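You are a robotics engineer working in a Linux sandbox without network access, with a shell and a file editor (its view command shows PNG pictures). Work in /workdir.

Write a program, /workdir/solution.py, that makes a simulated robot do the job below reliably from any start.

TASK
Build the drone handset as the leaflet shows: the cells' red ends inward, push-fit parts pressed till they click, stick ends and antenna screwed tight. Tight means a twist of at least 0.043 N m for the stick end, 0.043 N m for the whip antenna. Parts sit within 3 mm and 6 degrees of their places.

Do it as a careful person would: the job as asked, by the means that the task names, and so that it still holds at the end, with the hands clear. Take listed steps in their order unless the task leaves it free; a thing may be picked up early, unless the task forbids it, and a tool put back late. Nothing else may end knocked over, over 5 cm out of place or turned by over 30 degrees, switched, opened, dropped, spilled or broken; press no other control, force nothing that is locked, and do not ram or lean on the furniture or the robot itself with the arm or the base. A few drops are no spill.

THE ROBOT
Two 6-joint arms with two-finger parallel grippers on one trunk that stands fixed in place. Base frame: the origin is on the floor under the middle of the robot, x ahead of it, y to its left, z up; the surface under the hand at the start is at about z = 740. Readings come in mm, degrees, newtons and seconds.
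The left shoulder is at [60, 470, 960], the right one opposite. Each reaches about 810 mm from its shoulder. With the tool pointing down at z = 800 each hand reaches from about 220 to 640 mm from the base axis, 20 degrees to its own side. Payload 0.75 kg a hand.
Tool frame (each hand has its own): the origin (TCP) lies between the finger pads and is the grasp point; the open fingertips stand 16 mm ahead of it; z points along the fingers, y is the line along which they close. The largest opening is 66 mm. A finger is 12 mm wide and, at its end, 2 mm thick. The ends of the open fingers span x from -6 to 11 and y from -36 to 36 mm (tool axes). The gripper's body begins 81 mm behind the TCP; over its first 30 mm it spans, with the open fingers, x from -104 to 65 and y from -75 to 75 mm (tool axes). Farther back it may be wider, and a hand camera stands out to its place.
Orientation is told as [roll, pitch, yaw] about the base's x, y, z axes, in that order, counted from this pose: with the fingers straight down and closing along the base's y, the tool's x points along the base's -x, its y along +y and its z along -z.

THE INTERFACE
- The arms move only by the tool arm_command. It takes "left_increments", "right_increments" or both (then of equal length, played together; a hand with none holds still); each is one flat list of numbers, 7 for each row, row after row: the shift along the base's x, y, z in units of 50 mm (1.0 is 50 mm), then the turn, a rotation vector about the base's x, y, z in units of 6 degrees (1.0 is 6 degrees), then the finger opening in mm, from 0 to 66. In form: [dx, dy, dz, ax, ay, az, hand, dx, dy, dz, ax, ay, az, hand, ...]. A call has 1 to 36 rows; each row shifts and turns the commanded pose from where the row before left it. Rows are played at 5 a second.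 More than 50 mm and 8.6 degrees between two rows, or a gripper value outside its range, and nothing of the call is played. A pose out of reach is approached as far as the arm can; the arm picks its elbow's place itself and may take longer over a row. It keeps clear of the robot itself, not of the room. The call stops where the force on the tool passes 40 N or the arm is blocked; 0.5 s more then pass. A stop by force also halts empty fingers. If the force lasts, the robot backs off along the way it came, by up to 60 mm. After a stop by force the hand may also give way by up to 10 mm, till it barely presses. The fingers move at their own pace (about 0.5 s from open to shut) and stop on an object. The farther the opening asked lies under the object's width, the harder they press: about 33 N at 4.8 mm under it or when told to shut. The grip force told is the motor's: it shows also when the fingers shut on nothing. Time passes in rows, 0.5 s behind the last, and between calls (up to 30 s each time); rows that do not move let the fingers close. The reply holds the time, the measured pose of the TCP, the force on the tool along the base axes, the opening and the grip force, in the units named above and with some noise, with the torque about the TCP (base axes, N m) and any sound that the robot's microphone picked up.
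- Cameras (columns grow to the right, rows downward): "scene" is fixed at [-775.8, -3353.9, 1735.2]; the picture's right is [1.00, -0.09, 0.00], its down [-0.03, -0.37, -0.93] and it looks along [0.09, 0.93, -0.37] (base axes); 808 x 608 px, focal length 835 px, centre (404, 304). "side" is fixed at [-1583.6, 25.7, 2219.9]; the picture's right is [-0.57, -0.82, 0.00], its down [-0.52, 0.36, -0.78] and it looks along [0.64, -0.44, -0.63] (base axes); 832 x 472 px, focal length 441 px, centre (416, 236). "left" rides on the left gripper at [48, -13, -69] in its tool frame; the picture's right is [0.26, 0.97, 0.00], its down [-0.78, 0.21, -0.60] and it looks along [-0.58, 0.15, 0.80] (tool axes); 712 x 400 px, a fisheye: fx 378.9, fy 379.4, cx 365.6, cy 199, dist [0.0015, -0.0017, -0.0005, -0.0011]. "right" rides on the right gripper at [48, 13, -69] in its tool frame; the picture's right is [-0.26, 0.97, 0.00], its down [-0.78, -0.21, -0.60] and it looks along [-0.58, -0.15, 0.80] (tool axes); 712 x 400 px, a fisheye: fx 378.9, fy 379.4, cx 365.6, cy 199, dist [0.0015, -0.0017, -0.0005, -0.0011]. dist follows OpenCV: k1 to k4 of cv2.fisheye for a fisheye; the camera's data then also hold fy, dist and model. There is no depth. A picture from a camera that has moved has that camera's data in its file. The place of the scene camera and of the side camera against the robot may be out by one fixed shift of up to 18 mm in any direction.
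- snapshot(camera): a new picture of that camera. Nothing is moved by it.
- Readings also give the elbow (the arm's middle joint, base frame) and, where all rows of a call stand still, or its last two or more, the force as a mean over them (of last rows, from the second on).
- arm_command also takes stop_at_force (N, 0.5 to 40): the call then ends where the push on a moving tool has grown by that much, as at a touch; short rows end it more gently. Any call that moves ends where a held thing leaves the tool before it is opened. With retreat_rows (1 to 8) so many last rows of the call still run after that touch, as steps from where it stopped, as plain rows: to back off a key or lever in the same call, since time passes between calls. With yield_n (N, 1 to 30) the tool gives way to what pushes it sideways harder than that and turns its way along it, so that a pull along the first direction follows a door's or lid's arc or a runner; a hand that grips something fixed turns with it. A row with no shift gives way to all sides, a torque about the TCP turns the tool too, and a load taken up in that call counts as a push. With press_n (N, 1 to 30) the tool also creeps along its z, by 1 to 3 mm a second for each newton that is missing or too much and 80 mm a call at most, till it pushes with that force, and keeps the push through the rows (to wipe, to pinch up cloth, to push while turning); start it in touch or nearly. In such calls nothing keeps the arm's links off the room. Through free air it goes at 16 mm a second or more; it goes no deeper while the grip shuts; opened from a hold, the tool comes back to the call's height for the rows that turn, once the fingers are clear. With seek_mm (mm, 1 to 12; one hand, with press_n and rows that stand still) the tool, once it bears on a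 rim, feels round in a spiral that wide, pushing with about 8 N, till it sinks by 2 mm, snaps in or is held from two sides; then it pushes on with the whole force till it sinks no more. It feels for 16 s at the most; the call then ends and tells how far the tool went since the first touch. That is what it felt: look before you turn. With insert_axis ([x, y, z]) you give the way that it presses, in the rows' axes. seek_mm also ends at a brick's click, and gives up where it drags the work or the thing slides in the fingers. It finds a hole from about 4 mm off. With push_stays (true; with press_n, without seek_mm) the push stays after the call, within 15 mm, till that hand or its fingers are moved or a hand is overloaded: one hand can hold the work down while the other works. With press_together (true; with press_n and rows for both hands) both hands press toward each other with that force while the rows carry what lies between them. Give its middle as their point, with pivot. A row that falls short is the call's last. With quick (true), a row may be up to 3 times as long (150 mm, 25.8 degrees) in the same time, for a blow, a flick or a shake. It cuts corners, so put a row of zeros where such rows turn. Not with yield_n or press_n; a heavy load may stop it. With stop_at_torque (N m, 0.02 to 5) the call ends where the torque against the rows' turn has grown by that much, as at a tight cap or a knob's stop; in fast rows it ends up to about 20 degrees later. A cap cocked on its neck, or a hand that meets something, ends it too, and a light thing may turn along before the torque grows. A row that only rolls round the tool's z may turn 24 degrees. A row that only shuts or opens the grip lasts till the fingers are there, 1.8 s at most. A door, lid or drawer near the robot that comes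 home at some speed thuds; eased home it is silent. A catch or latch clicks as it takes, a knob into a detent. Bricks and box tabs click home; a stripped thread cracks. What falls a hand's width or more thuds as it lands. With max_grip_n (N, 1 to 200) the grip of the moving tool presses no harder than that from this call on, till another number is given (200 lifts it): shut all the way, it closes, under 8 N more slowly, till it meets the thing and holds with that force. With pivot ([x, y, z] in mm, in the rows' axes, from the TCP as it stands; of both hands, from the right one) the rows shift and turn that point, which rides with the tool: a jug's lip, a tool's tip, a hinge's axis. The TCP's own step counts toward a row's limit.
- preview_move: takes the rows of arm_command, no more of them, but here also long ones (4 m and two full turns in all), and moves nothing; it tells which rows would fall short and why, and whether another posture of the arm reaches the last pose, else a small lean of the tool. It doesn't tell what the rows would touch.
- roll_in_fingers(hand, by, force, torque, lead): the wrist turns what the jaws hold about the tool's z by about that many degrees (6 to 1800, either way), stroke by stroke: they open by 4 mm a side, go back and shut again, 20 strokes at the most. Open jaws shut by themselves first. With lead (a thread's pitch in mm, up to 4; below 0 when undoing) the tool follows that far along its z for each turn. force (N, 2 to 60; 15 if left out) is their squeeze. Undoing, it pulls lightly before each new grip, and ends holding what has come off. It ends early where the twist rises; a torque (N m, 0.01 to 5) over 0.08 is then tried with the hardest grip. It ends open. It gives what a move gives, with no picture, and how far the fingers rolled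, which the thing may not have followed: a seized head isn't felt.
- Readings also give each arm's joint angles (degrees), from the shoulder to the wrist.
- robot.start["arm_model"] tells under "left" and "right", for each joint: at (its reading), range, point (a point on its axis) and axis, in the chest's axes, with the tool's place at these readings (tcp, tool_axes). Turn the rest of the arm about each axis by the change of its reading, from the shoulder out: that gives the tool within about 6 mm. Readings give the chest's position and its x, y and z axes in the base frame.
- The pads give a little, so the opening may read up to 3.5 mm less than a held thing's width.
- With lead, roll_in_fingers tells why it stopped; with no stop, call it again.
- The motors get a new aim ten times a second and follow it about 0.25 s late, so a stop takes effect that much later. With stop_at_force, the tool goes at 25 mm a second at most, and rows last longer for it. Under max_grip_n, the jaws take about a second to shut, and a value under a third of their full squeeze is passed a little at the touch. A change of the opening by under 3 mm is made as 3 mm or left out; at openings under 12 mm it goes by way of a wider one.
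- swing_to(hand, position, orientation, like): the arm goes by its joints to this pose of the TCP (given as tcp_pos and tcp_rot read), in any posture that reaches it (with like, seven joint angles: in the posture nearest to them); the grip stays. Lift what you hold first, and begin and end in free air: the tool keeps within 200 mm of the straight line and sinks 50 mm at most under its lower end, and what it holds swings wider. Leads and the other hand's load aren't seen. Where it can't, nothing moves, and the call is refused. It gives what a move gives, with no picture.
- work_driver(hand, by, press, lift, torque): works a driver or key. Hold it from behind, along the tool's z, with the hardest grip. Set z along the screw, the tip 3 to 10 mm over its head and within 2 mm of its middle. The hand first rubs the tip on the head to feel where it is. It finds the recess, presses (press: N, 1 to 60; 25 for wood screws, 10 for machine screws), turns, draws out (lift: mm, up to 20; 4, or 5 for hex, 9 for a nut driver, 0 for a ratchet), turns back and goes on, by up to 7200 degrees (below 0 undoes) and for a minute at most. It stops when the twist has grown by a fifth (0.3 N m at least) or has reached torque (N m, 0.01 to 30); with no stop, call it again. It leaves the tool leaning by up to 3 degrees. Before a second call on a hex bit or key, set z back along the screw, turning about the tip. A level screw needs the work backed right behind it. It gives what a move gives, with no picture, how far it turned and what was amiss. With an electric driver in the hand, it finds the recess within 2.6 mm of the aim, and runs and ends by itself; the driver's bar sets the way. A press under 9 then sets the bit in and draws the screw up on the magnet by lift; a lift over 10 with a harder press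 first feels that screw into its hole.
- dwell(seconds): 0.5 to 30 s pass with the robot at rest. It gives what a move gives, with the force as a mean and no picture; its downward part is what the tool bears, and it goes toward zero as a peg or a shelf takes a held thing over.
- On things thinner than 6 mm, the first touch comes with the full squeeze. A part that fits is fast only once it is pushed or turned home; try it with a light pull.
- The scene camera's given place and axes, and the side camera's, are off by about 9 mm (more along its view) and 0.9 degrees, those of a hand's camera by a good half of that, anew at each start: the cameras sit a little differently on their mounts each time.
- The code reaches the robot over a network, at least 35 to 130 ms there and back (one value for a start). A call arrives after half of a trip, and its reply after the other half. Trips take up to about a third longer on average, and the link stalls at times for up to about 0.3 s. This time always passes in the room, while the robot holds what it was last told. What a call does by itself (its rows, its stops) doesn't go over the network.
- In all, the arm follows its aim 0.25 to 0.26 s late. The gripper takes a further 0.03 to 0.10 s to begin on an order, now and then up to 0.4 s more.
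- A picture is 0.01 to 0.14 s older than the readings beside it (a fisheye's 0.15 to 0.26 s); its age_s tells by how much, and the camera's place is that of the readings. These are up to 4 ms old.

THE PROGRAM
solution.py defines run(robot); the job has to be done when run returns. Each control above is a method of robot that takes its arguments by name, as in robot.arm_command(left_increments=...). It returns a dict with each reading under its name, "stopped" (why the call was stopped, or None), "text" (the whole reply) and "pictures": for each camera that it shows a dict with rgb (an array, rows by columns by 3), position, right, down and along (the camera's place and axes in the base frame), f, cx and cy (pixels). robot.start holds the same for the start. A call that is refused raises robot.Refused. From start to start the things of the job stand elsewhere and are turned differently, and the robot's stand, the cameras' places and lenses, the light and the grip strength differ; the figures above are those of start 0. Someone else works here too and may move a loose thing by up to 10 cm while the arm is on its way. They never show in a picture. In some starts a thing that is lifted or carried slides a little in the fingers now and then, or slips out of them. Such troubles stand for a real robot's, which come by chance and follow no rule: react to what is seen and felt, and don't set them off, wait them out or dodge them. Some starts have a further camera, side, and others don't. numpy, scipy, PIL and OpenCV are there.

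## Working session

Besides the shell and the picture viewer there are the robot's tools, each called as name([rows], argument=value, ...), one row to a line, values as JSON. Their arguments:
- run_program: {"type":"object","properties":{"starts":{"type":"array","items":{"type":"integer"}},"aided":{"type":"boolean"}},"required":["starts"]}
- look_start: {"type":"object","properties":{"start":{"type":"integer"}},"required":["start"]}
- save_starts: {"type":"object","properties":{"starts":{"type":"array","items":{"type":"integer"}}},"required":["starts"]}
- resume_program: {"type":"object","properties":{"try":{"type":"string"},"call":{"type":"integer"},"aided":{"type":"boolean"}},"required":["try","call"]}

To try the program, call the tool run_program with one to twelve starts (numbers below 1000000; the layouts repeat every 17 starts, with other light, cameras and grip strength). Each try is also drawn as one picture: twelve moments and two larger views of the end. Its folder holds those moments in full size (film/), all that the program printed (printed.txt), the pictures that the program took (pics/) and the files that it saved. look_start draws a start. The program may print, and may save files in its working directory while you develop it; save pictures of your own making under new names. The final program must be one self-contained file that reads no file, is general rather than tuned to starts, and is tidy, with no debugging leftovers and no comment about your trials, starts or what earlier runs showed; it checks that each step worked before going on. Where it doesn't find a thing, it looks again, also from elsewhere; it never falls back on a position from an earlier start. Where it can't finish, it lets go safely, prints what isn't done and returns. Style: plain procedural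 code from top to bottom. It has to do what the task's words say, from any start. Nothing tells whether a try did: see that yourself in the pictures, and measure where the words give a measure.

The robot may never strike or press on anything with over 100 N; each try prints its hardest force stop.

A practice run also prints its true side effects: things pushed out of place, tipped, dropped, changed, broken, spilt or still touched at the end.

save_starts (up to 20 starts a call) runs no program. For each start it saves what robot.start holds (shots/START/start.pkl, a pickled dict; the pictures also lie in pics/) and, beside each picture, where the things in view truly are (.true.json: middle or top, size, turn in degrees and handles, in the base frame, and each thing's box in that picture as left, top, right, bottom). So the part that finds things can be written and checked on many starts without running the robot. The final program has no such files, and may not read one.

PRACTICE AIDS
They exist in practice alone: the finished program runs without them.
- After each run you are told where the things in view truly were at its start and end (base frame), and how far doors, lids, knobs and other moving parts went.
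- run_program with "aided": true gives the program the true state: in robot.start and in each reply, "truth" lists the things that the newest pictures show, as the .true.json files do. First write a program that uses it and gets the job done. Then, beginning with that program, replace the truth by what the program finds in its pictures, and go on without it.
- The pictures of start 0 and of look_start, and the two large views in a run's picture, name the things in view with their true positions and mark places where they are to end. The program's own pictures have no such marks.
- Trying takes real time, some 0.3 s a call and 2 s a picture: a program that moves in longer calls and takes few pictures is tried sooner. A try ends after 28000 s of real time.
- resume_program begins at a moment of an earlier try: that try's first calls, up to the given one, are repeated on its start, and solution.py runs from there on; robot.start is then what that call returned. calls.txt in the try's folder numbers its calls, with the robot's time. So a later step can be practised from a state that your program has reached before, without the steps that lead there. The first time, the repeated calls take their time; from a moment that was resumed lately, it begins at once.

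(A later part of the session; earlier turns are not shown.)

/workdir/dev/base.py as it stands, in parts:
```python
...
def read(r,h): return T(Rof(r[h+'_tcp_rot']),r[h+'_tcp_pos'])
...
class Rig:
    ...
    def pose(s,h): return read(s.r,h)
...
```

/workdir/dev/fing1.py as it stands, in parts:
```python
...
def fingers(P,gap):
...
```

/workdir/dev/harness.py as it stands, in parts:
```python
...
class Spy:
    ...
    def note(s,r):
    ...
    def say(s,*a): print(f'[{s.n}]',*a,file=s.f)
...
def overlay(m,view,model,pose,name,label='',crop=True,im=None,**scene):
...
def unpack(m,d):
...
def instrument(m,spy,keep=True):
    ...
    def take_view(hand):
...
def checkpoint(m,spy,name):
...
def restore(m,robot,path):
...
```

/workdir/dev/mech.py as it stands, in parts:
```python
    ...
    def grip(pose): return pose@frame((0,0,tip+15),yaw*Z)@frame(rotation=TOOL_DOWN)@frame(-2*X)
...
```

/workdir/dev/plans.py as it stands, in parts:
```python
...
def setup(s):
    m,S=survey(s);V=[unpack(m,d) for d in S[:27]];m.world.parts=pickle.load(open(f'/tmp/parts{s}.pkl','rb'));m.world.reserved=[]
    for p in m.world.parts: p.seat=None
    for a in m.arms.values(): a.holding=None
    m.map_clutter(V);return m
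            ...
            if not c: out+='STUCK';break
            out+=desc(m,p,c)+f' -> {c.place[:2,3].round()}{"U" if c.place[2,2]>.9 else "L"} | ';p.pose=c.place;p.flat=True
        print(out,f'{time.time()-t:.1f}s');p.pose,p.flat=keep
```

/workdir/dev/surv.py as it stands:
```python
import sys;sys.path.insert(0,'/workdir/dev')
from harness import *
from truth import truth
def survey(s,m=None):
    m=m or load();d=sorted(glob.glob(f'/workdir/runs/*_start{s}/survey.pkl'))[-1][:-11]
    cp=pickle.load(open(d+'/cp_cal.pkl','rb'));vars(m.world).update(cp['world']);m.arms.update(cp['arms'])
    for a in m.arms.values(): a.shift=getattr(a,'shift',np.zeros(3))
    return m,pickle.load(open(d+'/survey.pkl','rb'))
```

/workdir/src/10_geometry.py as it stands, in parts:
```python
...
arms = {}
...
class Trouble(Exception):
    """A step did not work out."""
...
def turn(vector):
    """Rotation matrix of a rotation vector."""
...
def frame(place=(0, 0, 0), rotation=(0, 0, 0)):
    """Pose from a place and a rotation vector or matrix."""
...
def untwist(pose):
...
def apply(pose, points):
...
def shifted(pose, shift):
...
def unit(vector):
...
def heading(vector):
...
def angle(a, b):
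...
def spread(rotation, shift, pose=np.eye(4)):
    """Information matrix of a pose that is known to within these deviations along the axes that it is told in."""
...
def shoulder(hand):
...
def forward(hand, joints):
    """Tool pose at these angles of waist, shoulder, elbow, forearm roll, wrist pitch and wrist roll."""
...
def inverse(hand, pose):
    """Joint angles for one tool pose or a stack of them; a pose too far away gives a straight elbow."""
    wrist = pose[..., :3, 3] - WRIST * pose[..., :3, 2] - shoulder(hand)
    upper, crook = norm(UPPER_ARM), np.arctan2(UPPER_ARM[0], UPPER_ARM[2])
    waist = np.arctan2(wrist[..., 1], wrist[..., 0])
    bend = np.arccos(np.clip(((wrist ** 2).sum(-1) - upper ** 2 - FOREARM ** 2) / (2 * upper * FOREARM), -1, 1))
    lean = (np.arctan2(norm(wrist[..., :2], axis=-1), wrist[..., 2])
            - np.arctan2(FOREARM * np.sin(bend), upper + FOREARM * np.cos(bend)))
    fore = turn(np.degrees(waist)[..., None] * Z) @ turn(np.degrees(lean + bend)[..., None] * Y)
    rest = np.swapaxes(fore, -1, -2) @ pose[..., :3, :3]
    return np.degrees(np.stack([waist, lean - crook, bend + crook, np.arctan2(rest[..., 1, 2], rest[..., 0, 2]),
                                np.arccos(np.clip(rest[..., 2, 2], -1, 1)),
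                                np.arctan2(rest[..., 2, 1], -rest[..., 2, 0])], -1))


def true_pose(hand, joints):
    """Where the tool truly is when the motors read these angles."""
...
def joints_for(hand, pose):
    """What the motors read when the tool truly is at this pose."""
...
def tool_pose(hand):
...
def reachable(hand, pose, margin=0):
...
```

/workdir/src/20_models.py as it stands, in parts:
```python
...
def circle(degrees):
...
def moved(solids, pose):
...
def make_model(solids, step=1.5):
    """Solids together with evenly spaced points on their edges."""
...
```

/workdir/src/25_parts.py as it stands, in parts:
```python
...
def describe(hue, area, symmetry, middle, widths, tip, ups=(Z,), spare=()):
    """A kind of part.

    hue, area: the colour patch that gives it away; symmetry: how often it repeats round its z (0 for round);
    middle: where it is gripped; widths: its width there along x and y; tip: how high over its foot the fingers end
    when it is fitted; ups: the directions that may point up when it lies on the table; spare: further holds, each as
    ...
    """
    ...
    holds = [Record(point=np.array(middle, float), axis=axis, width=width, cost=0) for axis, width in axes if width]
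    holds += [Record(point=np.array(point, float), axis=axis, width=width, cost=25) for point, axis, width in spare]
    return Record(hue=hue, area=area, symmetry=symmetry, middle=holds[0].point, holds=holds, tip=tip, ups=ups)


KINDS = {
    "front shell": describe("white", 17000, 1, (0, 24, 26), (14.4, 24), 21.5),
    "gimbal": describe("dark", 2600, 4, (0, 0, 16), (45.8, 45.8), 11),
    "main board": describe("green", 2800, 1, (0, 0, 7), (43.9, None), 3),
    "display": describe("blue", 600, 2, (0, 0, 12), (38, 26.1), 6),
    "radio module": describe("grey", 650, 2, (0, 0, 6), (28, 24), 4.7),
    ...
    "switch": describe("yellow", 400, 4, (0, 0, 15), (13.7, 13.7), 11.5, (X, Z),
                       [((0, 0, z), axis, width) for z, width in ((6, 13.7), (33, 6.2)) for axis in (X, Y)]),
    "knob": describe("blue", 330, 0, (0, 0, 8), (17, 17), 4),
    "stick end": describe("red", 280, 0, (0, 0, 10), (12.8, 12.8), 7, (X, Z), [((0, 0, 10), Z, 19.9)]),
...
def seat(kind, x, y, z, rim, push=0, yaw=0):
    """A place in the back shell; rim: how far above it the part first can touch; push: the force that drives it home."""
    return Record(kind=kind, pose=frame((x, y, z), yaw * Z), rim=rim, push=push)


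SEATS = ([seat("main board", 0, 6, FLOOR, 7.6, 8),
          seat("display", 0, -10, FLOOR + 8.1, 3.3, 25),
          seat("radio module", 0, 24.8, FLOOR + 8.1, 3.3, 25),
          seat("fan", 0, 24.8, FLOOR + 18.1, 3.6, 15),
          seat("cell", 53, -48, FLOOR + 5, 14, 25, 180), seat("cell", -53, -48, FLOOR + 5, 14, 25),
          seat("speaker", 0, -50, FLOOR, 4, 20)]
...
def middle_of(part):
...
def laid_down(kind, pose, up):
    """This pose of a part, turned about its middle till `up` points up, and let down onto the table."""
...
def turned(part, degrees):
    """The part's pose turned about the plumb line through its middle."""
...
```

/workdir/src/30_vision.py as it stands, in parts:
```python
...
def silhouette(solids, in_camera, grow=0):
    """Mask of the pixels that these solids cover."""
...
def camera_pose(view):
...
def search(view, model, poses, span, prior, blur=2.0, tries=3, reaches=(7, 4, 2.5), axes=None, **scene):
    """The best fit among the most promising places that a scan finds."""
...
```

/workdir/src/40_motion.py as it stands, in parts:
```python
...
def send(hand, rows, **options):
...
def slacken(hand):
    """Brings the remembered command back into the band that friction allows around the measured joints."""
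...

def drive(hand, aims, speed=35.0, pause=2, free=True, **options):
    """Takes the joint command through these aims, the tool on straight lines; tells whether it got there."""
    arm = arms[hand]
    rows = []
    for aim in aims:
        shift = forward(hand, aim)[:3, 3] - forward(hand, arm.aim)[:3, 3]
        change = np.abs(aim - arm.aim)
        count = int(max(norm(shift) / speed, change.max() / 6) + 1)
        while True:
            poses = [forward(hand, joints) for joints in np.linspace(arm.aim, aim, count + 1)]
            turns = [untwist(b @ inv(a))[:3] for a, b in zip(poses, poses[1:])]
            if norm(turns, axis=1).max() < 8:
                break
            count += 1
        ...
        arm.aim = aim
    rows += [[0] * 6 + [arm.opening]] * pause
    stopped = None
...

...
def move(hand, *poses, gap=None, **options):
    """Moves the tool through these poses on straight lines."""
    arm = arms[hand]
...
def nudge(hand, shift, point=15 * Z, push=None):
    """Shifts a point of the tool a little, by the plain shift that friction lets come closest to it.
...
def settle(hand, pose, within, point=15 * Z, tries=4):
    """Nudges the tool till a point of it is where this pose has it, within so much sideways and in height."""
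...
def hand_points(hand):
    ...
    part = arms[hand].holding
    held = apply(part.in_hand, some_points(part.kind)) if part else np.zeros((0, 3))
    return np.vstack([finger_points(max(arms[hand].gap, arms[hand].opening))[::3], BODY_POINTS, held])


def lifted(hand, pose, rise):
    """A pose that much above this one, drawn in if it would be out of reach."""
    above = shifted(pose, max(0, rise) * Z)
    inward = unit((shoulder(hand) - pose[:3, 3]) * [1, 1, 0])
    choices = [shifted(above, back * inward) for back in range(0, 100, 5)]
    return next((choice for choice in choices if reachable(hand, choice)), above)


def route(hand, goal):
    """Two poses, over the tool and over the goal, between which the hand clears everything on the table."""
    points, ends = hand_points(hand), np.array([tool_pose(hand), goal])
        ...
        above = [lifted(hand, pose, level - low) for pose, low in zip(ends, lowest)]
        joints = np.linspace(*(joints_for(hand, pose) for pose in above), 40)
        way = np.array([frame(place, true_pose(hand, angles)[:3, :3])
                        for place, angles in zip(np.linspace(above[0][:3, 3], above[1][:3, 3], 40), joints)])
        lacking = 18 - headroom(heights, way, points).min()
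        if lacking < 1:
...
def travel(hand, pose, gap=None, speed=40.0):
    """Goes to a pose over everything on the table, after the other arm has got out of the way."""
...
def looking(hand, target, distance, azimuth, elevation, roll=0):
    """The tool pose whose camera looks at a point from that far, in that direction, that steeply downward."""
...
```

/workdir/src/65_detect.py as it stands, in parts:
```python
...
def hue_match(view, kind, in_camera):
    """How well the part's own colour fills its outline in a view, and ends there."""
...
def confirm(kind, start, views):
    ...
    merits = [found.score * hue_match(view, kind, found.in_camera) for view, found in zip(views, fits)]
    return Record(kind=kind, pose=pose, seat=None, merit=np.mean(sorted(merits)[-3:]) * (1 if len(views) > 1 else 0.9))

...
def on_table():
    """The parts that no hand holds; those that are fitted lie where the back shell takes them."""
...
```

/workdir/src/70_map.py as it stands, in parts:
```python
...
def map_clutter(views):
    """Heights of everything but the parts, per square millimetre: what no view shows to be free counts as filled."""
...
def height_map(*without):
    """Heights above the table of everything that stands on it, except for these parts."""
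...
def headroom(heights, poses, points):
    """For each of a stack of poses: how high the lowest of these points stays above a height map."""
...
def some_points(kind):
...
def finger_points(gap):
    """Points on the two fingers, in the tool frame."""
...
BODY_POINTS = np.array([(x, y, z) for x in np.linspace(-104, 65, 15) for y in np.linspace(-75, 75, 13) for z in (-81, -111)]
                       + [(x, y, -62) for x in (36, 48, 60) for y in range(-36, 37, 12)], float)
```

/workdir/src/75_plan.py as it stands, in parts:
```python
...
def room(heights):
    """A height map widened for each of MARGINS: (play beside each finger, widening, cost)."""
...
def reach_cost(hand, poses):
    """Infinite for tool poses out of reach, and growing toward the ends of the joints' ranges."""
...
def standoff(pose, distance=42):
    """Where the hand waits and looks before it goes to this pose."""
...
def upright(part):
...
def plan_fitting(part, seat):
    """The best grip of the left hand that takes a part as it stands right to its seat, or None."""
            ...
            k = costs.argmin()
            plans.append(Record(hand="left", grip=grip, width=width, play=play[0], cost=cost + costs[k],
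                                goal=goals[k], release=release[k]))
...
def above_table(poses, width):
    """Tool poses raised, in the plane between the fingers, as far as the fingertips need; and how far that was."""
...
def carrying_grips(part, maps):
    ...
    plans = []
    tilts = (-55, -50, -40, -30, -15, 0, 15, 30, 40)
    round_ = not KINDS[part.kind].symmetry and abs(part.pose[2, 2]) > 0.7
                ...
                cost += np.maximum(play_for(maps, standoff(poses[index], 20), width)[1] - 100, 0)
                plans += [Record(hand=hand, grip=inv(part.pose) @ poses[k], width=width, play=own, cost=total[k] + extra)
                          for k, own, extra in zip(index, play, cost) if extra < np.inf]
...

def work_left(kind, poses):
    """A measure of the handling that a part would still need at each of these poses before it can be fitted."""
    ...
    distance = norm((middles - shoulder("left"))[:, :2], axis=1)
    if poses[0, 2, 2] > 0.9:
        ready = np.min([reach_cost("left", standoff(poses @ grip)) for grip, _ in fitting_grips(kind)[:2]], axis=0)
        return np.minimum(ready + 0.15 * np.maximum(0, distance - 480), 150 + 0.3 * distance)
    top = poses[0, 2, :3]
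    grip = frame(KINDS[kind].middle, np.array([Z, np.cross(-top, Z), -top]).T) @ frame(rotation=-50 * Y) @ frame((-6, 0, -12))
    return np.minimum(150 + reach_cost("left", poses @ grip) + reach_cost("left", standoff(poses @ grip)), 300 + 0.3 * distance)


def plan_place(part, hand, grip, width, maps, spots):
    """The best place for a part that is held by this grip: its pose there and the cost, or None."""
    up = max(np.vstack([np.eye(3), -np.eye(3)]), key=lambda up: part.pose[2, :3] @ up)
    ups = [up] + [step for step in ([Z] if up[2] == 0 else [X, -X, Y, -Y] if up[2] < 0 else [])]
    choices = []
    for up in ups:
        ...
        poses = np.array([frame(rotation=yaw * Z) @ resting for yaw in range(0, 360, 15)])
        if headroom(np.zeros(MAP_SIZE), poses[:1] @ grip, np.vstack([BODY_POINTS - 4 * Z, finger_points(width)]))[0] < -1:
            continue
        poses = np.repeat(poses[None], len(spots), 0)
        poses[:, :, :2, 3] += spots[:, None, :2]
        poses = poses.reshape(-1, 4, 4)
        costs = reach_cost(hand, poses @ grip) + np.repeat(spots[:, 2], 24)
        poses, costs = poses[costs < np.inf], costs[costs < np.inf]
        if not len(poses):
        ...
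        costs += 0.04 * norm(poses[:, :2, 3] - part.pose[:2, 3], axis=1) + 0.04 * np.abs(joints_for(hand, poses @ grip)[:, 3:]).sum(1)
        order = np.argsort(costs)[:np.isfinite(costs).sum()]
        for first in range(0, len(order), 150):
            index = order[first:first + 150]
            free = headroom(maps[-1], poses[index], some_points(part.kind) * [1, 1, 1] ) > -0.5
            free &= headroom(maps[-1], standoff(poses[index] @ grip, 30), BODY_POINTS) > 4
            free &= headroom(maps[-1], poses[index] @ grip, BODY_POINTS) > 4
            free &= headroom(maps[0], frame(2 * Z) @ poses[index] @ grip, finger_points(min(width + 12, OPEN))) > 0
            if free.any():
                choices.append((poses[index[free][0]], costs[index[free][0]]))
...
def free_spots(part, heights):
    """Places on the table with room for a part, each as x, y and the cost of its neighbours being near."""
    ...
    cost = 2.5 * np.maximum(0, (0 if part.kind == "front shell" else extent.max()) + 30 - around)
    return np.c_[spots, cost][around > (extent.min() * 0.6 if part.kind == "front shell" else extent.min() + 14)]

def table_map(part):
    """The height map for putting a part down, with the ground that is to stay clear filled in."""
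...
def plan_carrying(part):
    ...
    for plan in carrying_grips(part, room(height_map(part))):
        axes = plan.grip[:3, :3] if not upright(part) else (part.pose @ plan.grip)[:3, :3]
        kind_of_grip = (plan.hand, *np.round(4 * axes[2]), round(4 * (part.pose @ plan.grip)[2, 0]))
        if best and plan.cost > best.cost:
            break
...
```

resume_program(try="023_start7", call=102, aided=true)

```text
start 7: the program crashed; ended at 234 s after 19 calls; force stops 0; side effects: none; picture: runs/024_start7/film.png
truly, at the start (base frame, mm): main board middle [394.0, 436.0, 746.0], turned -144.0 degrees; round speaker middle [273.0, -37.0, 745.0], turned 30.0 degrees; round cell middle [320.0, 149.0, 749.0], turned -119.0 degrees; stick gimbal middle [317.0, 53.0, 763.0], turned -159.0 degrees; round cell middle [403.0, -203.0, 749.0], turned -37.0 degrees; stick gimbal middle [346.0, 259.0, 763.0], turned 135.0 degrees; radio module middle [325.0, -197.0, 747.0], turned 167.0 degrees; cooling fan middle [363.0, -24.0, 744.0], turned -95.0 degrees; display middle [435.0, -285.0, 750.0], turned 35.0 degrees; stick end middle [655.0, 151.0, 746.0], turned -162.0 degrees; trim knob middle [745.0, -260.0, 747.0], turned 111.0 degrees; stick end middle [622.0, -61.0, 746.0], turned 104.0 degrees; trim knob middle [324.0, -46.0, 747.0], turned 142.0 degrees; toggle switch middle [316.0, -290.0, 747.0], turned -22.0 degrees; toggle switch middle [551.0, -131.0, 749.0], turned 137.0 degrees; toggle switch middle [543.0, -161.0, 749.0], turned -180.0 degrees
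truly, at the end (base frame, mm): main board middle [394.0, 436.0, 746.0], turned -144.0 degrees; round speaker middle [273.0, -37.0, 745.0], turned 30.0 degrees; round cell middle [320.0, 149.0, 749.0], turned -119.0 degrees; stick gimbal middle [317.0, 53.0, 763.0], turned -159.0 degrees; round cell middle [403.0, -203.0, 749.0], turned -37.0 degrees; stick gimbal middle [346.0, 259.0, 763.0], turned 135.0 degrees; radio module middle [325.0, -197.0, 747.0], turned 167.0 degrees; cooling fan middle [363.0, -24.0, 744.0], turned -95.0 degrees; display middle [435.0, -285.0, 750.0], turned 35.0 degrees; stick end middle [655.0, 151.0, 746.0], turned -162.0 degrees; trim knob middle [324.0, -46.0, 747.0], turned 142.0 degrees; toggle switch middle [316.0, -290.0, 747.0], turned -22.0 degrees; toggle switch middle [652.0, -235.0, 747.0], turned 153.0 degrees; handset front shell middle [567.0, 347.0, 755.0], turned -101.0 degrees; whip antenna middle [495.0, -284.0, 786.0], turned -90.0 degrees; boxed camera middle [330.0, -468.0, 756.0], turned -90.0 degrees
Traceback (most recent call last):
  File "solution.py", line 19, in run
    travel('left',p);arms['left'].opening=30
    ~~~~~~^^^^^^^^^^
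  File "main.py", line 745, in travel
main.Trouble: the arm was stopped on its way
```

```bash
cd /workdir && W=260 ./tr 024 110
```

```text
[110] l 36 [396.2,141.6,902.4] [2.5,-3.6,-121.5] F [-2.6,0.5,0.1] g 66.0 0.0 t 188.8 
[111] l 12 [397.5,141.2,902.3] [4.4,0.6,-180.0] F [-0.01,-0.17,0.71] g 66.0 0.0 t 191.8 
[112] r 3 [403.0,-27.4,1013.3] [-14.1,-44.3,111.7] F [5.55,4.64,1.6] g 66.0 0.0 t 192.9 
[114] r 18 [289.9,-445.3,972.3] [1.3,0.4,0.8] F [-0.7,1.2,2.0] g 66.0 0.0 t 197.2 
[115] l 35 [639.0,592.1,789.2] [2.1,-48.3,1.0] F [-7.18,-0.55,5.94] g 66.0 0.1 t 204.9 
[116] l 25 {'press_n': 2,'insert_axis': [0,0,-1]} [639.6,592.6,751.5] [1.9,-48.7,1.4] F [-7.76,-0.72,7.05] g 30.0 0.6 t 210.6 
[116] tilt -50 50.5 finger 0.2 box 18.3 cam 10.1
[117] l 24 [642.2,595.7,778.0] [2.8,-54.8,0.8] F [-7.83,-0.92,4.92] g 30.0 0.1 t 216.0 
[118] l 25 {'press_n': 2,'insert_axis': [0,0,-1]} [645.0,595.6,749.1] [2.8,-55.8,0.4] F [-8.73,-1.27,6.93] g 30.0 0.4 t 221.5 
[118] tilt -58 57.9 finger -0.0 box 3.5 cam -2.1
[119] l 14 [642.2,593.4,778.6] [3.1,-62.5,0.5] F [-7.52,-1.0,5.21] g 30.0 0.1 t 224.9 
[120] l 25 {'press_n': 2,'insert_axis': [0,0,-1]} [645.0,593.9,755.6] [3.3,-63.2,0.3] F [-7.39,-1.37,7.39] g 30.0 0.0 t 230.5 
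[120] tilt -66 65.5 finger 8.6 box -2.1 cam -5.4
[121] l 36 [620.3,536.9,896.0] [-23.7,-75.4,-5.6] F [7.7,3.4,-3.7] g 30.0 0.1 t 233.7 stopped in row 14 (left hand): the arm was blocked (forearm on something outside); the commanded pose is now the measured one the left forearm leant on something,up to 41 N /
```

View /workdir/v/a.png

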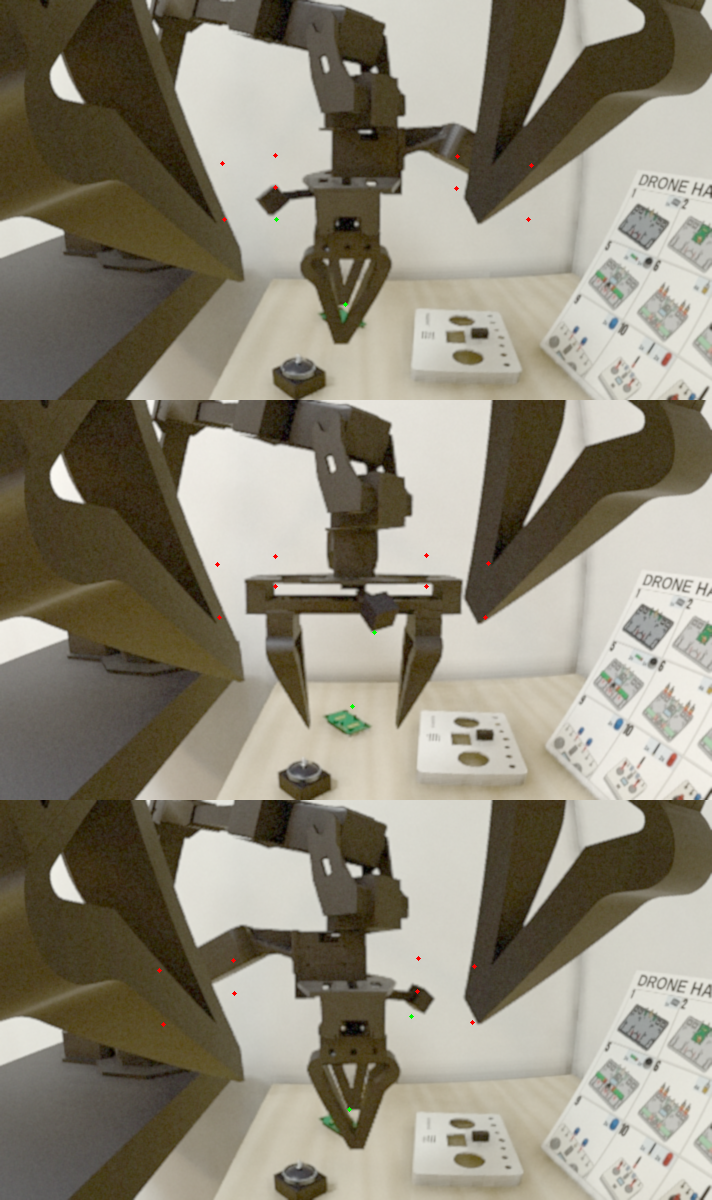

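```bash
cd /workdir && python3 - <<'E'
p='/workdir/src/70_map.py';s=open(p).read()
a=s.index('BODY_POINTS')
s=s[:a]+'''BODY_POINTS = np.array([(x, y, z) for x, z in ((-36, -84), (-24, -63), (-8, -63), (8, -63), (24, -63), (34, -84))
                        for y in range(-76, 77, 12)]
                       + [(x, y, z) for x, z in ((46, -76), (56, -72), (66, -81), (-50, -100), (-64, -100), (-78, -97),
                                                 (-91, -95), (-104, -95)) for y in range(-30, 31, 12)], float)
'''
open(p,'w').write(s)

p='/workdir/src/10_geometry.py';s=open(p).read()
s=s.replace('''    fore = turn(np.degrees(waist)[..., None] * Z) @ turn(np.degrees(lean + bend)[..., None] * Y)
    rest = np.swapaxes(fore, -1, -2) @ pose[..., :3, :3]
''','''    (c, s), (up, out) = (np.cos(waist), np.sin(waist)), (np.cos(lean + bend), np.sin(lean + bend))
    to_forearm = np.moveaxis(np.array([[c * up, s * up, -out], [-s, c, 0 * c], [c * out, s * out, up]]), (0, 1), (-2, -1))
    rest = to_forearm @ pose[..., :3, :3]
''')
open(p,'w').write(s)

p='/workdir/src/40_motion.py';s=open(p).read()
a=s.index('def drive');b=s.index('    rows += [[0] * 6')
s=s[:a]+'''def drive(hand, aims, speed=35.0, pause=2, free=True, **options):
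    """Takes the joint command through these aims; tells whether it got there."""
    arm = arms[hand]
    rows = []
    for aim in aims:
        for count in itertools.count(int(np.abs(aim - arm.aim).max() / 9) + 1):
            poses = [forward(hand, joints) for joints in np.linspace(arm.aim, aim, count + 1)]
            steps = np.array([np.r_[(b - a)[:3, 3], untwist(b @ inv(a))[:3]] for a, b in zip(poses, poses[1:])])
            if norm(steps[:, :3], axis=1).max() < speed and norm(steps[:, 3:], axis=1).max() < 8.4:
                break
        rows += [[*step[:3] / 50, *step[3:] / 6, arm.opening] for step in steps]
        arm.aim = aim
'''+s[b:]
s=s.replace('"""Moves the tool through these poses on straight lines."""','"""Moves the tool through these poses, from each to the next by turning the joints evenly."""')
a=s.index('def lifted');b=s.index('def route')
s=s[:a]+'''def lifted(hand, pose, rise):
    """A pose that much above this one; drawn in, or else swung up from the shoulder, if it would be out of reach."""
    inward = unit((shoulder(hand) - pose[:3, 3]) * [1, 1, 0])
    choices = [shifted(pose, max(0, rise) * Z + back * inward) for back in range(0, 30, 5)]
    swing = np.degrees(max(0, rise) / norm((shoulder(hand) - pose[:3, 3])[:2]))
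    swung = true_pose(hand, joints_for(hand, pose) - [0, swing, 0, 0, 0, 0])
    return next((choice for choice in choices if reachable(hand, choice)), swung)


'''+s[b:]
s=s.replace('''        joints = np.linspace(*(joints_for(hand, pose) for pose in above), 40)
        way = np.array([frame(place, true_pose(hand, angles)[:3, :3])
                        for place, angles in zip(np.linspace(above[0][:3, 3], above[1][:3, 3], 40), joints)])
''','''        way = np.array([true_pose(hand, joints) for joints in np.linspace(*joints_for(hand, np.array(above)), 50)])
''')
open(p,'w').write(s)

p='/workdir/src/75_plan.py';s=open(p).read()
s=s.replace("tilts = (-55, -50, -40, -30, -15, 0, 15, 30, 40)","tilts = (-56, -49, -40, -30, -15, 0, 15, 30, 42)")
s=s.replace("frame(rotation=-50 * Y)","frame(rotation=-49 * Y)")
s=s.replace("np.vstack([BODY_POINTS - 4 * Z, finger_points(width)]))[0] < -1:","BODY_POINTS)[0] < 4:")
s=s.replace("some_points(part.kind) * [1, 1, 1] )","some_points(part.kind))")
s=s.replace("order = np.argsort(costs)[:np.isfinite(costs).sum()]","order = np.argsort(costs)[:min(3000, np.isfinite(costs).sum())]")
s=s.replace('''        axes = plan.grip[:3, :3] if not upright(part) else (part.pose @ plan.grip)[:3, :3]
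        kind_of_grip = (plan.hand, *np.round(4 * axes[2]), round(4 * (part.pose @ plan.grip)[2, 0]))
''','''        kind_of_grip = (plan.hand, *np.round(7 * plan.grip[2, :3]), round(7 * (part.pose @ plan.grip)[2, 0]))
''')
s=s.replace('''        poses = np.repeat(poses[None], len(spots), 0)
        poses[:, :, :2, 3] += spots[:, None, :2]
        poses = poses.reshape(-1, 4, 4)
        costs = reach_cost(hand, poses @ grip) + np.repeat(spots[:, 2], 24)
''','''        poses = np.repeat(poses[None], len(spots), 0)
        poses[:, :, :2, 3] += spots[:, None, :2]
        poses = poses.reshape(-1, 4, 4)
        costs = reach_cost(hand, poses @ grip) + np.repeat(spots[:, 2], 24)
''')
s=s.replace('''    ups = [up] + [step for step in ([Z] if up[2] == 0 else [X, -X, Y, -Y] if up[2] < 0 else [])]
''','''    ups = [up] + ([Z] if up[2] == 0 else [X, -X, Y, -Y] if up[2] < 0 else [])
    spots = spots[norm(spots[:, :2] - shoulder(hand)[:2], axis=1) < 740]
''')
open(p,'w').write(s)
E
python3 dev/plans.py 7 | grep -v '^[a-z ]* \[[^]]*\]: FIT' & python3 dev/plans.py 8 | grep -v '^[a-z ]* \[[^]]*\]: FIT' > /tmp/d2; wait; cat /tmp/d2
```

```text
START 7
display [ 435. -285.]: r c28 tilt30 camup-0.5 lean-0.0 w38 play7.0 -> [396.  72.]U | FIT c8 play7.0 rel6.0 0.4s
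cell [ 403. -204.]: r c26 tilt30 camup-0.5 lean-0.0 w18 play7.0 -> [412.  56.]U | FIT c24 play7.0 rel3.5 0.4s
switch [ 339. -299.]: r c43 tilt42 camup0.7 lean0.0 w14 play7.0 -> [396.  88.]U | FIT c19 play7.0 rel3.5 0.6s
switch [ 631. -225.]: r c186 tilt40 camup-0.6 lean0.0 w14 play7.0 -> [441.   9.]L | l c18 tilt49 camup-0.8 lean0.0 w14 play7.0 -> [364. 104.]U | FIT c17 play7.0 rel3.5 1.5s
knob [ 745. -260.]: r c78 tilt56 camup-0.8 lean0.0 w17 play7.0 -> [396.  56.]U | FIT c3 play7.0 rel6.0 0.3s
stick end [631. -60.]: r c57 tilt49 camup-0.8 lean0.0 w13 play4.5 -> [380.  88.]U | FIT c1 play7.0 rel6.0 0.3s
stick end [651. 159.]: l c201 tilt40 camup-0.6 lean0.0 w17 play7.0 -> [560. 337.]L | l c154 tilt0 camup0.0 lean-0.0 w13 play7.0 -> [565. 331.]L | l c154 tilt0 camup-0.0 lean0.0 w13 play7.0 -> [565. 331.]L | l c154 tilt0 camup0.0 lean-0.0 w13 play7.0 -> [565. 331.]L |  19.5s
antenna [ 494. -285.]: r c23 tilt30 camup-0.5 lean0.0 w11 play7.0 -> [364. 104.]U | FIT c1 play7.0 rel6.0 0.5s
switch [ 533. -116.]: r c200 tilt19 camup-0.3 lean0.2 w14 play4.5 -> [409. -39.]L | l c20 tilt49 camup-0.8 lean-0.0 w14 play7.0 -> [364. 104.]U | FIT c17 play7.0 rel3.5 1.7s
radio module [ 326. -198.]: r c23 tilt30 camup-0.5 lean0.0 w24 play7.0 -> [380.  88.]U | FIT c5 play7.0 rel6.0 0.4s
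switch [ 565. -165.]: r c43 tilt56 camup-0.8 lean-0.0 w14 play4.5 -> [364. 104.]U | FIT c17 play7.0 rel3.5 0.4s
START 8
display [ 348. -244.]: r c20 tilt0 camup0.0 lean0.0 w38 play7.0 -> [316.   8.]U | FIT c8 play7.0 rel6.0 0.5s
fan [358. -50.]: r c10 tilt15 camup-0.3 lean-0.0 w23 play7.0 -> [316.  56.]U | FIT c6 play7.0 rel6.0 0.5s
speaker [ 404. -274.]: r c19 tilt15 camup-0.3 lean-0.0 w26 play7.0 -> [316.  56.]U | FIT c79 play7.0 rel1.0 0.5s
switch [ 559. -353.]: r c194 tilt12 camup0.0 lean-0.2 w14 play7.0 -> [330. -94.]L | l c21 tilt49 camup-0.8 lean0.0 w14 play7.0 -> [316.  72.]U | FIT c18 play7.0 rel3.5 1.6s
switch [ 397. -218.]: r c40 tilt30 camup0.5 lean0.0 w14 play7.0 -> [332. 104.]U | FIT c19 play7.0 rel3.5 1.0s
switch [ 675. -344.]: r c235 tilt19 camup-0.3 lean-0.2 w6 play7.0 -> [430. -55.]L | l c20 tilt49 camup-0.8 lean0.0 w14 play7.0 -> [316.  72.]U | FIT c17 play7.0 rel3.5 1.0s
knob [ 388. -334.]: r c21 tilt15 camup-0.3 lean-0.0 w17 play7.0 -> [316.  56.]U | FIT c2 play7.0 rel6.0 0.4s
knob [ 343. -308.]: r c20 tilt15 camup-0.3 lean-0.0 w17 play7.0 -> [316.  56.]U | FIT c2 play7.0 rel6.0 0.5s
antenna [ 565. -295.]: r c22 tilt15 camup-0.3 lean-0.0 w11 play7.0 -> [316.  72.]U | FIT c1 play7.0 rel6.0 0.6s
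switch [ 676. -182.]: STUCK 0.2s
cell [648. 114.]: l c92 tilt49 camup-0.8 lean0.0 w28 play7.0 -> [572. 296.]U | FIT c29 play7.0 rel3.5 0.5s
stick end [ 488. -199.]: r c42 tilt49 camup-0.8 lean-0.0 w13 play7.0 -> [316.  72.]U | FIT c1 play7.0 rel6.0 1.3s
stick end [ 625. -379.]: r c208 tilt15 camup-0.3 lean0.0 w17 play7.0 -> [429. -50.]L | l c21 tilt49 camup-0.8 lean0.0 w13 play7.0 -> [348. 104.]U | FIT c1 play7.0 rel6.0 0.9s
```

```bash
cd /workdir && python3 - <<'E'
p='/workdir/src/25_parts.py';s=open(p).read()
s=s.replace("[((0, 0, z), axis, width) for z, width in ((6, 13.7), (33, 6.2)) for axis in (X, Y)]),","[((0, 0, z), axis, width) for z, width in ((6, 13.7), (33, 6.2)) for axis in (X, Y)]\n                       + [((0, 0, 23.7), Z, 47.5)]),")
s=s.replace("width=width, cost=25)","width=width, cost=45 if axis is Z else 25)")
open(p,'w').write(s)
p='/workdir/src/75_plan.py';s=open(p).read()
s=s.replace('''    top = poses[0, 2, :3]
    grip = frame(KINDS[kind].middle, np.array([Z, np.cross(-top, Z), -top]).T) @ frame(rotation=-49 * Y) @ frame((-6, 0, -12))
    return np.minimum(150 + reach_cost("left", poses @ grip) + reach_cost("left", standoff(poses @ grip)), 300 + 0.3 * distance)
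''','''    grips = poses @ raising_grip(kind, poses[0, 2, :3])
    return np.minimum(150 + reach_cost("left", grips) + reach_cost("left", standoff(grips)), 300 + 0.3 * distance)
''')
s=s.replace('''def work_left''','''def raising_grip(kind, up):
    """The slanting grip, in the part's frame, that stands it up again when this side of it points up."""
    return frame(KINDS[kind].middle, np.array([Z, np.cross(-up, Z), -up]).T) @ frame(rotation=-49 * Y) @ frame((-6, 0, -12))


def work_left''')
s=s.replace('''            free &= headroom(maps[-1], standoff(poses[index] @ grip, 30), BODY_POINTS) > 4
            free &= headroom(maps[-1], poses[index] @ grip, BODY_POINTS) > 4
            free &= headroom(maps[0], frame(2 * Z) @ poses[index] @ grip, finger_points(min(width + 12, OPEN))) > 0
''','''            for coming in [grip] + ([raising_grip(part.kind, up)] if up[2] == 0 else []):
                free &= headroom(maps[-1], standoff(poses[index] @ coming, 30), BODY_POINTS) > 4
                free &= headroom(maps[-1], poses[index] @ coming, BODY_POINTS) > 4
                free &= headroom(maps[0], frame(2 * Z) @ poses[index] @ coming, finger_points(min(width + 12, OPEN))) > 0
''')
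s=s.replace('''    return np.c_[spots, cost][''','''    for earlier in part.places:
        cost += 200 * (norm(spots - earlier[:2], axis=1) < 50)
    return np.c_[spots, cost][''')
s=s.replace("""    if poses[0, 2, 2] > 0.9:
""","""    if poses[0, 2, 2] < -0.9:
        return 450 + 0.3 * distance
    if poses[0, 2, 2] > 0.9:
""")
open(p,'w').write(s)
p='/workdir/src/65_detect.py';s=open(p).read()
s=s.replace("seat=None, merit=","seat=None, places=[], merit=")
open(p,'w').write(s)
p='/workdir/dev/plans.py';s=open(p).read()
s=s.replace("p.seat=None","p.seat=None;p.places=[]").replace("p.pose=c.place;p.flat=True","p.pose=c.place;p.flat=True;p.places.append(m.middle_of(p))")
open(p,'w').write(s)
E
cat > src/80_handle.py <<'E'


# ---------------------------------------------------------------- taking and putting down

class Lost(Trouble):
    """A part is not where it was expected."""


def neighbours(pose, *without):
    """The solids of the things close to a pose, in its frame."""
    near = [part for part in on_table() if norm(middle_of(part) - pose[:3, 3]) < 70 and all(part is not p for p in without)]
    return [solid for part in near for solid in moved(SOLIDS[part.kind], inv(pose) @ part.pose)]


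def look_closely(hand, part):
    """Takes the pose of a part anew from a picture made just before it is gripped."""
    view = take_view(hand)
    camera, spec = camera_pose(view), KINDS[part.kind]
    standing_round = not spec.symmetry and abs(part.pose[2, 2]) > 0.7
    guesses = [turned(part, yaw) for yaw in ((0,) if standing_round else (0, -9, 9))]
    if part.kind == "main board":
        guesses.append(turned(part, 180))
    sure = part.flat or part.kind == "antenna"
    prior = spread((0.7, 0.7, 0.1 if standing_round else 10), (8, 8, 1), frame(-middle_of(part)) @ part.pose) if sure else spread(8, (6, 6, 3), part.pose)
    fits = [search(view, MODELS[part.kind], [inv(camera) @ guess], 9, prior, 2.5, 2, (8, 4, 2.5)) for guess in guesses]
    found = max(fits, key=lambda found: found.score)
    merit = found.score * hue_match(view, part.kind, found.in_camera)
    debug("close", part, view, found, merit, [round(f.score, 2) for f in fits], untwist(inv(part.pose) @ camera @ found.in_camera))
    if merit < 0.3:
        raise Lost("the %s is not where it was" % part.kind)
    part.pose = camera @ found.in_camera
    if part.flat:
        part.pose = laid_down(part.kind, part.pose, max(np.vstack([np.eye(3), -np.eye(3)]), key=lambda up: part.pose[2, :3] @ up))


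def look_in_hand(hand):
    """Finds how the held part sits between the fingers."""
    arm = arms[hand]
    part, view = arm.holding, take_view(hand)
    prior = spread((2, 4, 3), (1.5, 0.6, 1.2), part.in_hand)
    found = fit(view, MODELS[part.kind], inv(arm.mount) @ part.in_hand, prior, (12, 8, 4, 2.5))
    debug("hand", part, view, found, untwist(arm.mount @ found.in_camera @ inv(part.in_hand)))
    if found.score > 0.3:
        part.in_hand = arm.mount @ found.in_camera


def pick(part, planner):
    """Grips a part in the way that the planner chooses, after a close look, and lifts it; gives the plan."""
    for _ in range(3):
        plan, before = planner(part), part.pose
        if not plan:
            raise Trouble("there is no way to grip the %s" % part.kind)
        hand = plan.hand
        travel(hand, standoff(part.pose @ plan.grip), OPEN)
        look_closely(hand, part)
        change = untwist(inv(before) @ part.pose)
        if norm(change[:3]) < 12 and norm(apply(before, KINDS[part.kind].middle) - middle_of(part)) < 7:
            break
    else:
        raise Lost("the %s was not seen twice in the same place" % part.kind)
    arm = arms[hand]
    goal = above_table((part.pose @ plan.grip)[None], plan.width)[0][0]
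    near = standoff(goal, 13)
    move(hand, near, gap=plan.width + 2 * plan.play, speed=15)
    settle(hand, near, (min(1.5, 0.3 * plan.play), 3))
    move(hand, goal, speed=7, pause=1)
    settle(hand, goal, (2.5, 1.2), tries=2)
    reached = tool_pose(hand)
    move(hand, gap=0, pause=3)
    debug("gripped", None, untwist(inv(goal) @ reached), untwist(inv(goal) @ tool_pose(hand)), arm.gap, plan.width)
    if not plan.least - 5 < arm.gap < plan.width + 5:
        raise Lost("the fingers did not close on the %s" % part.kind)
    part.in_hand = inv(tool_pose(hand)) @ part.pose
    part.in_hand[1, 3] = inv(plan.grip)[1, 3]
    arm.holding = part
    if not move(hand, lifted(hand, tool_pose(hand), 30), speed=12):
        raise Trouble("the %s could not be lifted" % part.kind)
    look_in_hand(hand)
    return plan


def press(hand, force, rows, axis=-Z):
    """Pushes on with this force for so many rows; tells whether a click was heard."""
    reply = send(hand, [[0] * 6 + [arms[hand].opening]] * rows, press_n=force, insert_axis=[float(v) for v in axis])
    slacken(hand)
    return "click" in reply["text"]


def let_go(hand, play):
    """Opens the fingers a little and draws them off the part."""
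    arm = arms[hand]
    part, arm.holding = arm.holding, None
    part.pose = tool_pose(hand) @ part.in_hand
    move(hand, gap=arm.gap + 2 * play + 1.5, pause=2)
    away = standoff(tool_pose(hand), 32)
    move(hand, away if reachable(hand, away) else lifted(hand, tool_pose(hand), 32), speed=12, pause=0)


def put_down(hand, width):
    """Sets the held part on the table where least is left to do with it."""
    part = arms[hand].holding
    part.pose = tool_pose(hand) @ part.in_hand
    heights = table_map(part)
    place = plan_place(part, hand, inv(part.in_hand), width, room(heights), free_spots(part, heights))
    if not place:
        raise Trouble("there is no room for the %s" % part.kind)
    goal = place[0] @ inv(part.in_hand)
    travel(hand, shifted(goal, 14 * Z))
    move(hand, shifted(goal, 4 * Z), speed=8, pause=0)
    press(hand, 1.5, 4)
    debug("placed", None, untwist(inv(place[0]) @ tool_pose(hand) @ part.in_hand))
    let_go(hand, 6)
    part.pose = laid_down(part.kind, part.pose, place[0][2, :3].round())
    part.flat = True
    part.places.append(middle_of(part))


def carry(part):
    """Brings a part a step nearer to being ready for fitting."""
    plan = pick(part, plan_carrying)
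    put_down(plan.hand, plan.width)


# ---------------------------------------------------------------- fitting

def handset_solids():
    fitted = [part for part in world.parts if part.seat is not None]
    return SOLIDS["back shell"] + [solid for part in fitted for solid in moved(SOLIDS[part.kind], part.seat)]


def look_at_work(reaches=(10, 6, 4, 2.5)):
    """Takes the poses of the handset and of the part in the left hand from one picture."""
    arm, view = arms["left"], take_view("left")
    part, camera, solids = arm.holding, camera_pose(view), handset_solids()
    held = inv(arm.mount) @ part.in_hand
    hidden = ~view.free | silhouette(SOLIDS[part.kind], held, 3)
    model = make_model(solids, 2)
    shell = search(view, model, [inv(camera) @ world.shell], 5, spread((0.7, 0.7, 1.5), (3, 3, 1.5)), 3, 2, reaches, hidden=hidden)
    own = fit(view, MODELS[part.kind], held, spread((1, 2, 1), (0.8, 0.3, 0.6), part.in_hand), (7, 4, 2.5),
              others=moved(solids, inv(held) @ shell.in_camera))
    debug("work", part, view, own, (model, shell, hidden), untwist(inv(world.shell) @ camera @ shell.in_camera), untwist(inv(held) @ own.in_camera))
    if shell.score < 0.3:
        raise Trouble("the handset was not recognised")
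    world.shell = camera @ shell.in_camera
    if own.score > 0.3:
        part.in_hand = arm.mount @ own.in_camera


def misfit(goal):
    """The pose of the held part, as rotation vector and shift, against its goal in the back shell."""
    return untwist(inv(world.shell @ goal) @ tool_pose("left") @ arms["left"].holding.in_hand)


def line_up(seat, goal):
    """Brings the held part over its seat, turned as it has to be."""
    part = arms["left"].holding
    hover = goal @ frame((seat.rim + 7) * Z)
    travel("left", world.shell @ hover @ frame(10 * Z) @ inv(part.in_hand))
    move("left", world.shell @ hover @ inv(part.in_hand), speed=8)
    size = norm(MODELS[part.kind].points[:, :2], axis=1).max() if KINDS[part.kind].symmetry else 1
    for attempt in range(5):
        if attempt < 2 or norm(misfit(hover)[3:5]) > 6:
            look_at_work()
        error = misfit(hover)
        debug("hover", None, error)
        if abs(error[2]) < max(0.3, np.degrees(0.25 / size)) and norm(error[:2]) < 2:
            break
        move("left", world.shell @ hover @ inv(part.in_hand), speed=8)


def enter(seat, goal):
    """Lowers the held part onto its seat, and slides it about there under a light push till it sinks in."""
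    arm = arms["left"]
    part = arm.holding
    ring = [radius * np.r_[point, 0] for radius, count in ((0.8, 6), (1.6, 9)) for point in circle(np.arange(count) * 720 / count + 20 * radius)]
    offsets = [np.zeros(3)] * 3 + [offset for offset in ring for _ in range(2)]
    sliding, touches, looked = [], 0, False
    for step in range(25 + len(offsets)):
        error = misfit(goal)
        gap, aside = error[5] - seat.rim, norm(error[3:5])
        debug("enter", None, error, round(gap, 1), arm.force[2], touches)
        if gap < -min(2.5, 0.6 * seat.rim):
            return True
        if touches >= len(offsets):
            break
        if (gap < 3 and not looked) or (touches % 8 == 4):
            looked = True
            look_at_work((7, 4, 2.5))
            error = misfit(goal)
        toward = (world.shell @ goal)[:3, :3] @ ((offsets[touches] - error[3:]) * [1, 1, 0])
        load = arm.force[2] - (np.median(sliding) if sliding else 3)
        height = tool_pose("left")[2, 3]
        if touches or (gap < 1.5 and load > 1.8):
            touches += 1
            moved_on = nudge("left", toward, part.in_hand[:3, 3], np.clip((3 - load) / 3, -1, 1))
        else:
            down = 2 if gap > 3.5 else 1.2 if aside < 0.5 or gap < 0.5 or step > 14 else 0.3
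            moved_on = nudge("left", toward - down * Z, part.in_hand[:3, 3], None)
            if gap > 1.5 and height - tool_pose("left")[2, 3] > 0.6:
                sliding.append(arm.force[2])
        if not moved_on:
            break
    return False


def insert(seat, plan):
    """Puts the held part into its seat and drives it home."""
    part = arms["left"].holding
    line_up(seat, plan.goal)
    if not enter(seat, plan.goal):
        raise Trouble("the %s did not go in" % part.kind)
    clicked = press("left", seat.push or 4, 8)
    debug("pressed", None, clicked, misfit(plan.goal))
    look_at_work((7, 4, 2.5))
    debug("pressed", None, misfit(plan.goal))
    if not seat.push:
        reply = note(world.robot.roll_in_fingers(hand="left", by=1800, force=15, torque=0.06, lead=1))
    let_go("left", plan.release)
    part.seat = plan.goal
E
python3 - <<'E'
p='/workdir/src/75_plan.py';s=open(p).read()
s=s.replace("grip=grip, width=width, play=play[0],","grip=grip, width=width, least=width, play=play[0],")
s=s.replace("width=width, play=own, cost=total[k] + extra)","width=width, least=hold.width, play=own,\n                                 cost=total[k] + extra)")
open(p,'w').write(s)
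E
cat > src/85_shell.py <<'E'


# ---------------------------------------------------------------- bringing the back shell within reach

def shell_way(shift):
    """Poses of the back shell along a straight shift over the table."""
    return [shifted(world.shell, share * shift) for share in np.linspace(0, 1, int(norm(shift) / 15) + 2)]


def in_the_way(shift):
    """The parts that the back shell, or the fingers that draw it, would meet on this shift."""
    if norm(shift) < 1:
        return []
    frames = inv(np.array(shell_way(shift)))
    return [part for part in world.parts
            if (np.abs(apply(part.pose, some_points(part.kind)) @ np.swapaxes(frames[:, :2, :3], 1, 2) + frames[:, None, :2, 3])
                < [102, 77]).all(2).any()]


def plan_shell():
    """The shift of the back shell that brings all seats under the left hand and leaves least to clear away."""
    outline_points = np.array([(x, y, 0) for x in range(-95, 96, 10) for y in range(-72, 73, 12)], float)
    choices = []
    for shift in np.array(list(itertools.product(range(-150, 31, 10), range(-20, 301, 10), [0]))):
        place = world.shell[:3, 3] + shift
        distance = norm((place - shoulder("left"))[:2])
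        if 380 < distance < 490 and place[0] > 365:
            cost = max(0, distance - 445) + 0.3 * max(0, 250 - place[1]) + 0.1 * norm(shift) + 20 * (norm(shift) > 0)
            cost += sum(130 if part.kind == "front shell" else 60 for part in in_the_way(shift))
            cost += 1000 * (headroom(world.clutter, np.array(shell_way(shift)[1:]), outline_points).min() < -6)
            choices.append((cost, shift))
    return min(choices, key=lambda choice: choice[0])[1]


def locate_shell():
    """Looks at the handset from above and takes its pose anew."""
    target = world.shell[:3, 3] + 10 * Z
    poses = [looking("left", target, distance, heading(target - shoulder("left")), 62) for distance in range(230, 400, 20)]
    travel("left", next((pose for pose in poses if reachable("left", pose, 3)), poses[-1]), OPEN)
    view = take_view("left")
    model, camera = make_model(handset_solids(), 2.5), camera_pose(view)
    found = search(view, model, [inv(camera) @ world.shell @ frame(rotation=yaw * Z) for yaw in (0, -5, 5)], 20,
                   spread((1, 1, 5), (15, 15, 2)), 3, 4, (10, 6, 4, 2.5))
    debug("shell", None, found.score, untwist(inv(world.shell) @ camera @ found.in_camera))
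    if found.score < 0.4:
        raise Trouble("the handset is not where it was")
    seen = camera @ found.in_camera
    world.shell = frame((*seen[:2, 3], world.table), heading(seen[:, 0]) * Z)


def draw_shell(shift):
    """Takes the back shell by its wall and slides it over the table."""
    maps = room(height_map())
    grips = [frame((x, y, 24), yaw * Z) @ frame(rotation=TOOL_DOWN) @ frame(rotation=tilt * Y) @ frame(-4 * X)
             for x, y, yaws in ((-90.45, 0, (90, -90)), (90.45, 0, (90, -90)), (0, -68.65, (0, 180)))
             for yaw in yaws for tilt in (0, -15, -30)]
    costs = [reach_cost("left", np.array([standoff(world.shell @ grip), world.shell @ grip, shifted(world.shell @ grip, shift)])).sum()
             + 0.5 * angle(grip[:3, 2], -Z) - 10 * unit(shift) @ unit(world.shell[:3, :3] @ grip[:3, 3])
             + 100 * (headroom(maps[1], (world.shell @ grip)[None], finger_points(18))[0] < 0) for grip in grips]
    grip = grips[np.argmin(costs)]
    travel("left", standoff(world.shell @ grip), 18)
    move("left", standoff(world.shell @ grip, 14), speed=15)
    settle("left", standoff(world.shell @ grip, 14), (1.5, 3))
    move("left", world.shell @ grip, speed=8)
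    move("left", gap=0, pause=3)
    held = inv(tool_pose("left")) @ world.shell
    move("left", *[pose @ inv(held) for pose in shell_way(shift)[1:]], speed=17)
    world.shell = tool_pose("left") @ held
    move("left", gap=18, pause=2)
    move("left", lifted("left", tool_pose("left"), 35), speed=15, pause=0)


def bring_shell():
    """Clears the way for the back shell and draws it to where the left hand reaches all of it."""
    shift = plan_shell()
    if norm(shift) > 0:
        world.reserved = shell_way(shift)
        for part in in_the_way(shift):
            carry(part)
        world.reserved = []
        draw_shell(shift)
    locate_shell()
E
cat >> dev/harness.py <<'E'
def debugging(m,spy):
    os.makedirs('dbg',exist_ok=True)
    def fmt(a): return np.round(a,1) if isinstance(a,np.ndarray) else round(a,2) if isinstance(a,float) else a
    def debug(tag,part,*a):
        if part is not None:
            view,found,*a=a;im=None
            if a and isinstance(a[0],tuple):
                (model,shell,hidden),*a=a;im=overlay(m,view,model,shell.in_camera,None,hidden=hidden);a=[shell.score,*a]
            overlay(m,view,m.MODELS[part.kind],found.in_camera,f'dbg/{spy.n:04d}_{tag}.jpg',f'{spy.n} {part.kind} {found.score:.2f}',im=im);a=[part.kind,found.score,*a]
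        spy.say('#',tag,*map(fmt,a))
    m.debug=debug
E
cat > solution.py <<'E'
import sys;sys.path.insert(0,'/workdir/dev')
from harness import *
def run(robot):
    m=load();spy=restore(m,robot,'/workdir/runs/023_start7/cp_cal.pkl');instrument(m,spy);debugging(m,spy)
    globals().update({k:v for k,v in vars(m).items() if not k.startswith('__')})
    V=[unpack(m,d) for d in pickle.load(open('/workdir/runs/023_start7/survey.pkl','rb'))[:27]]
    world.parts=pickle.load(open('/tmp/parts7.pkl','rb'))
    for p in world.parts: p.seat=None;p.places=[]
    map_clutter(V)
    bring_shell();checkpoint(m,spy,'shell')
    for k,seat in enumerate(SEATS[:4]):
        for attempt in range(3):
            loose=[p for p in world.parts if p.kind==seat.kind and p.seat is None]
            ready=[p for p in loose if plan_fitting(p,seat)]
            if ready: break
            carry(loose[0])
        plan=pick(ready[0],lambda p:plan_fitting(p,seat));checkpoint(m,spy,f'held{k}')
        insert(seat,plan);checkpoint(m,spy,f'done{k}')
E
python3 dev/plans.py 8 | grep -v '^[a-z ]* \[[^]]*\]: FIT' | grep -E 'STUCK|676'
```

```text
switch [ 676. -182.]: STUCK 0.2s
```

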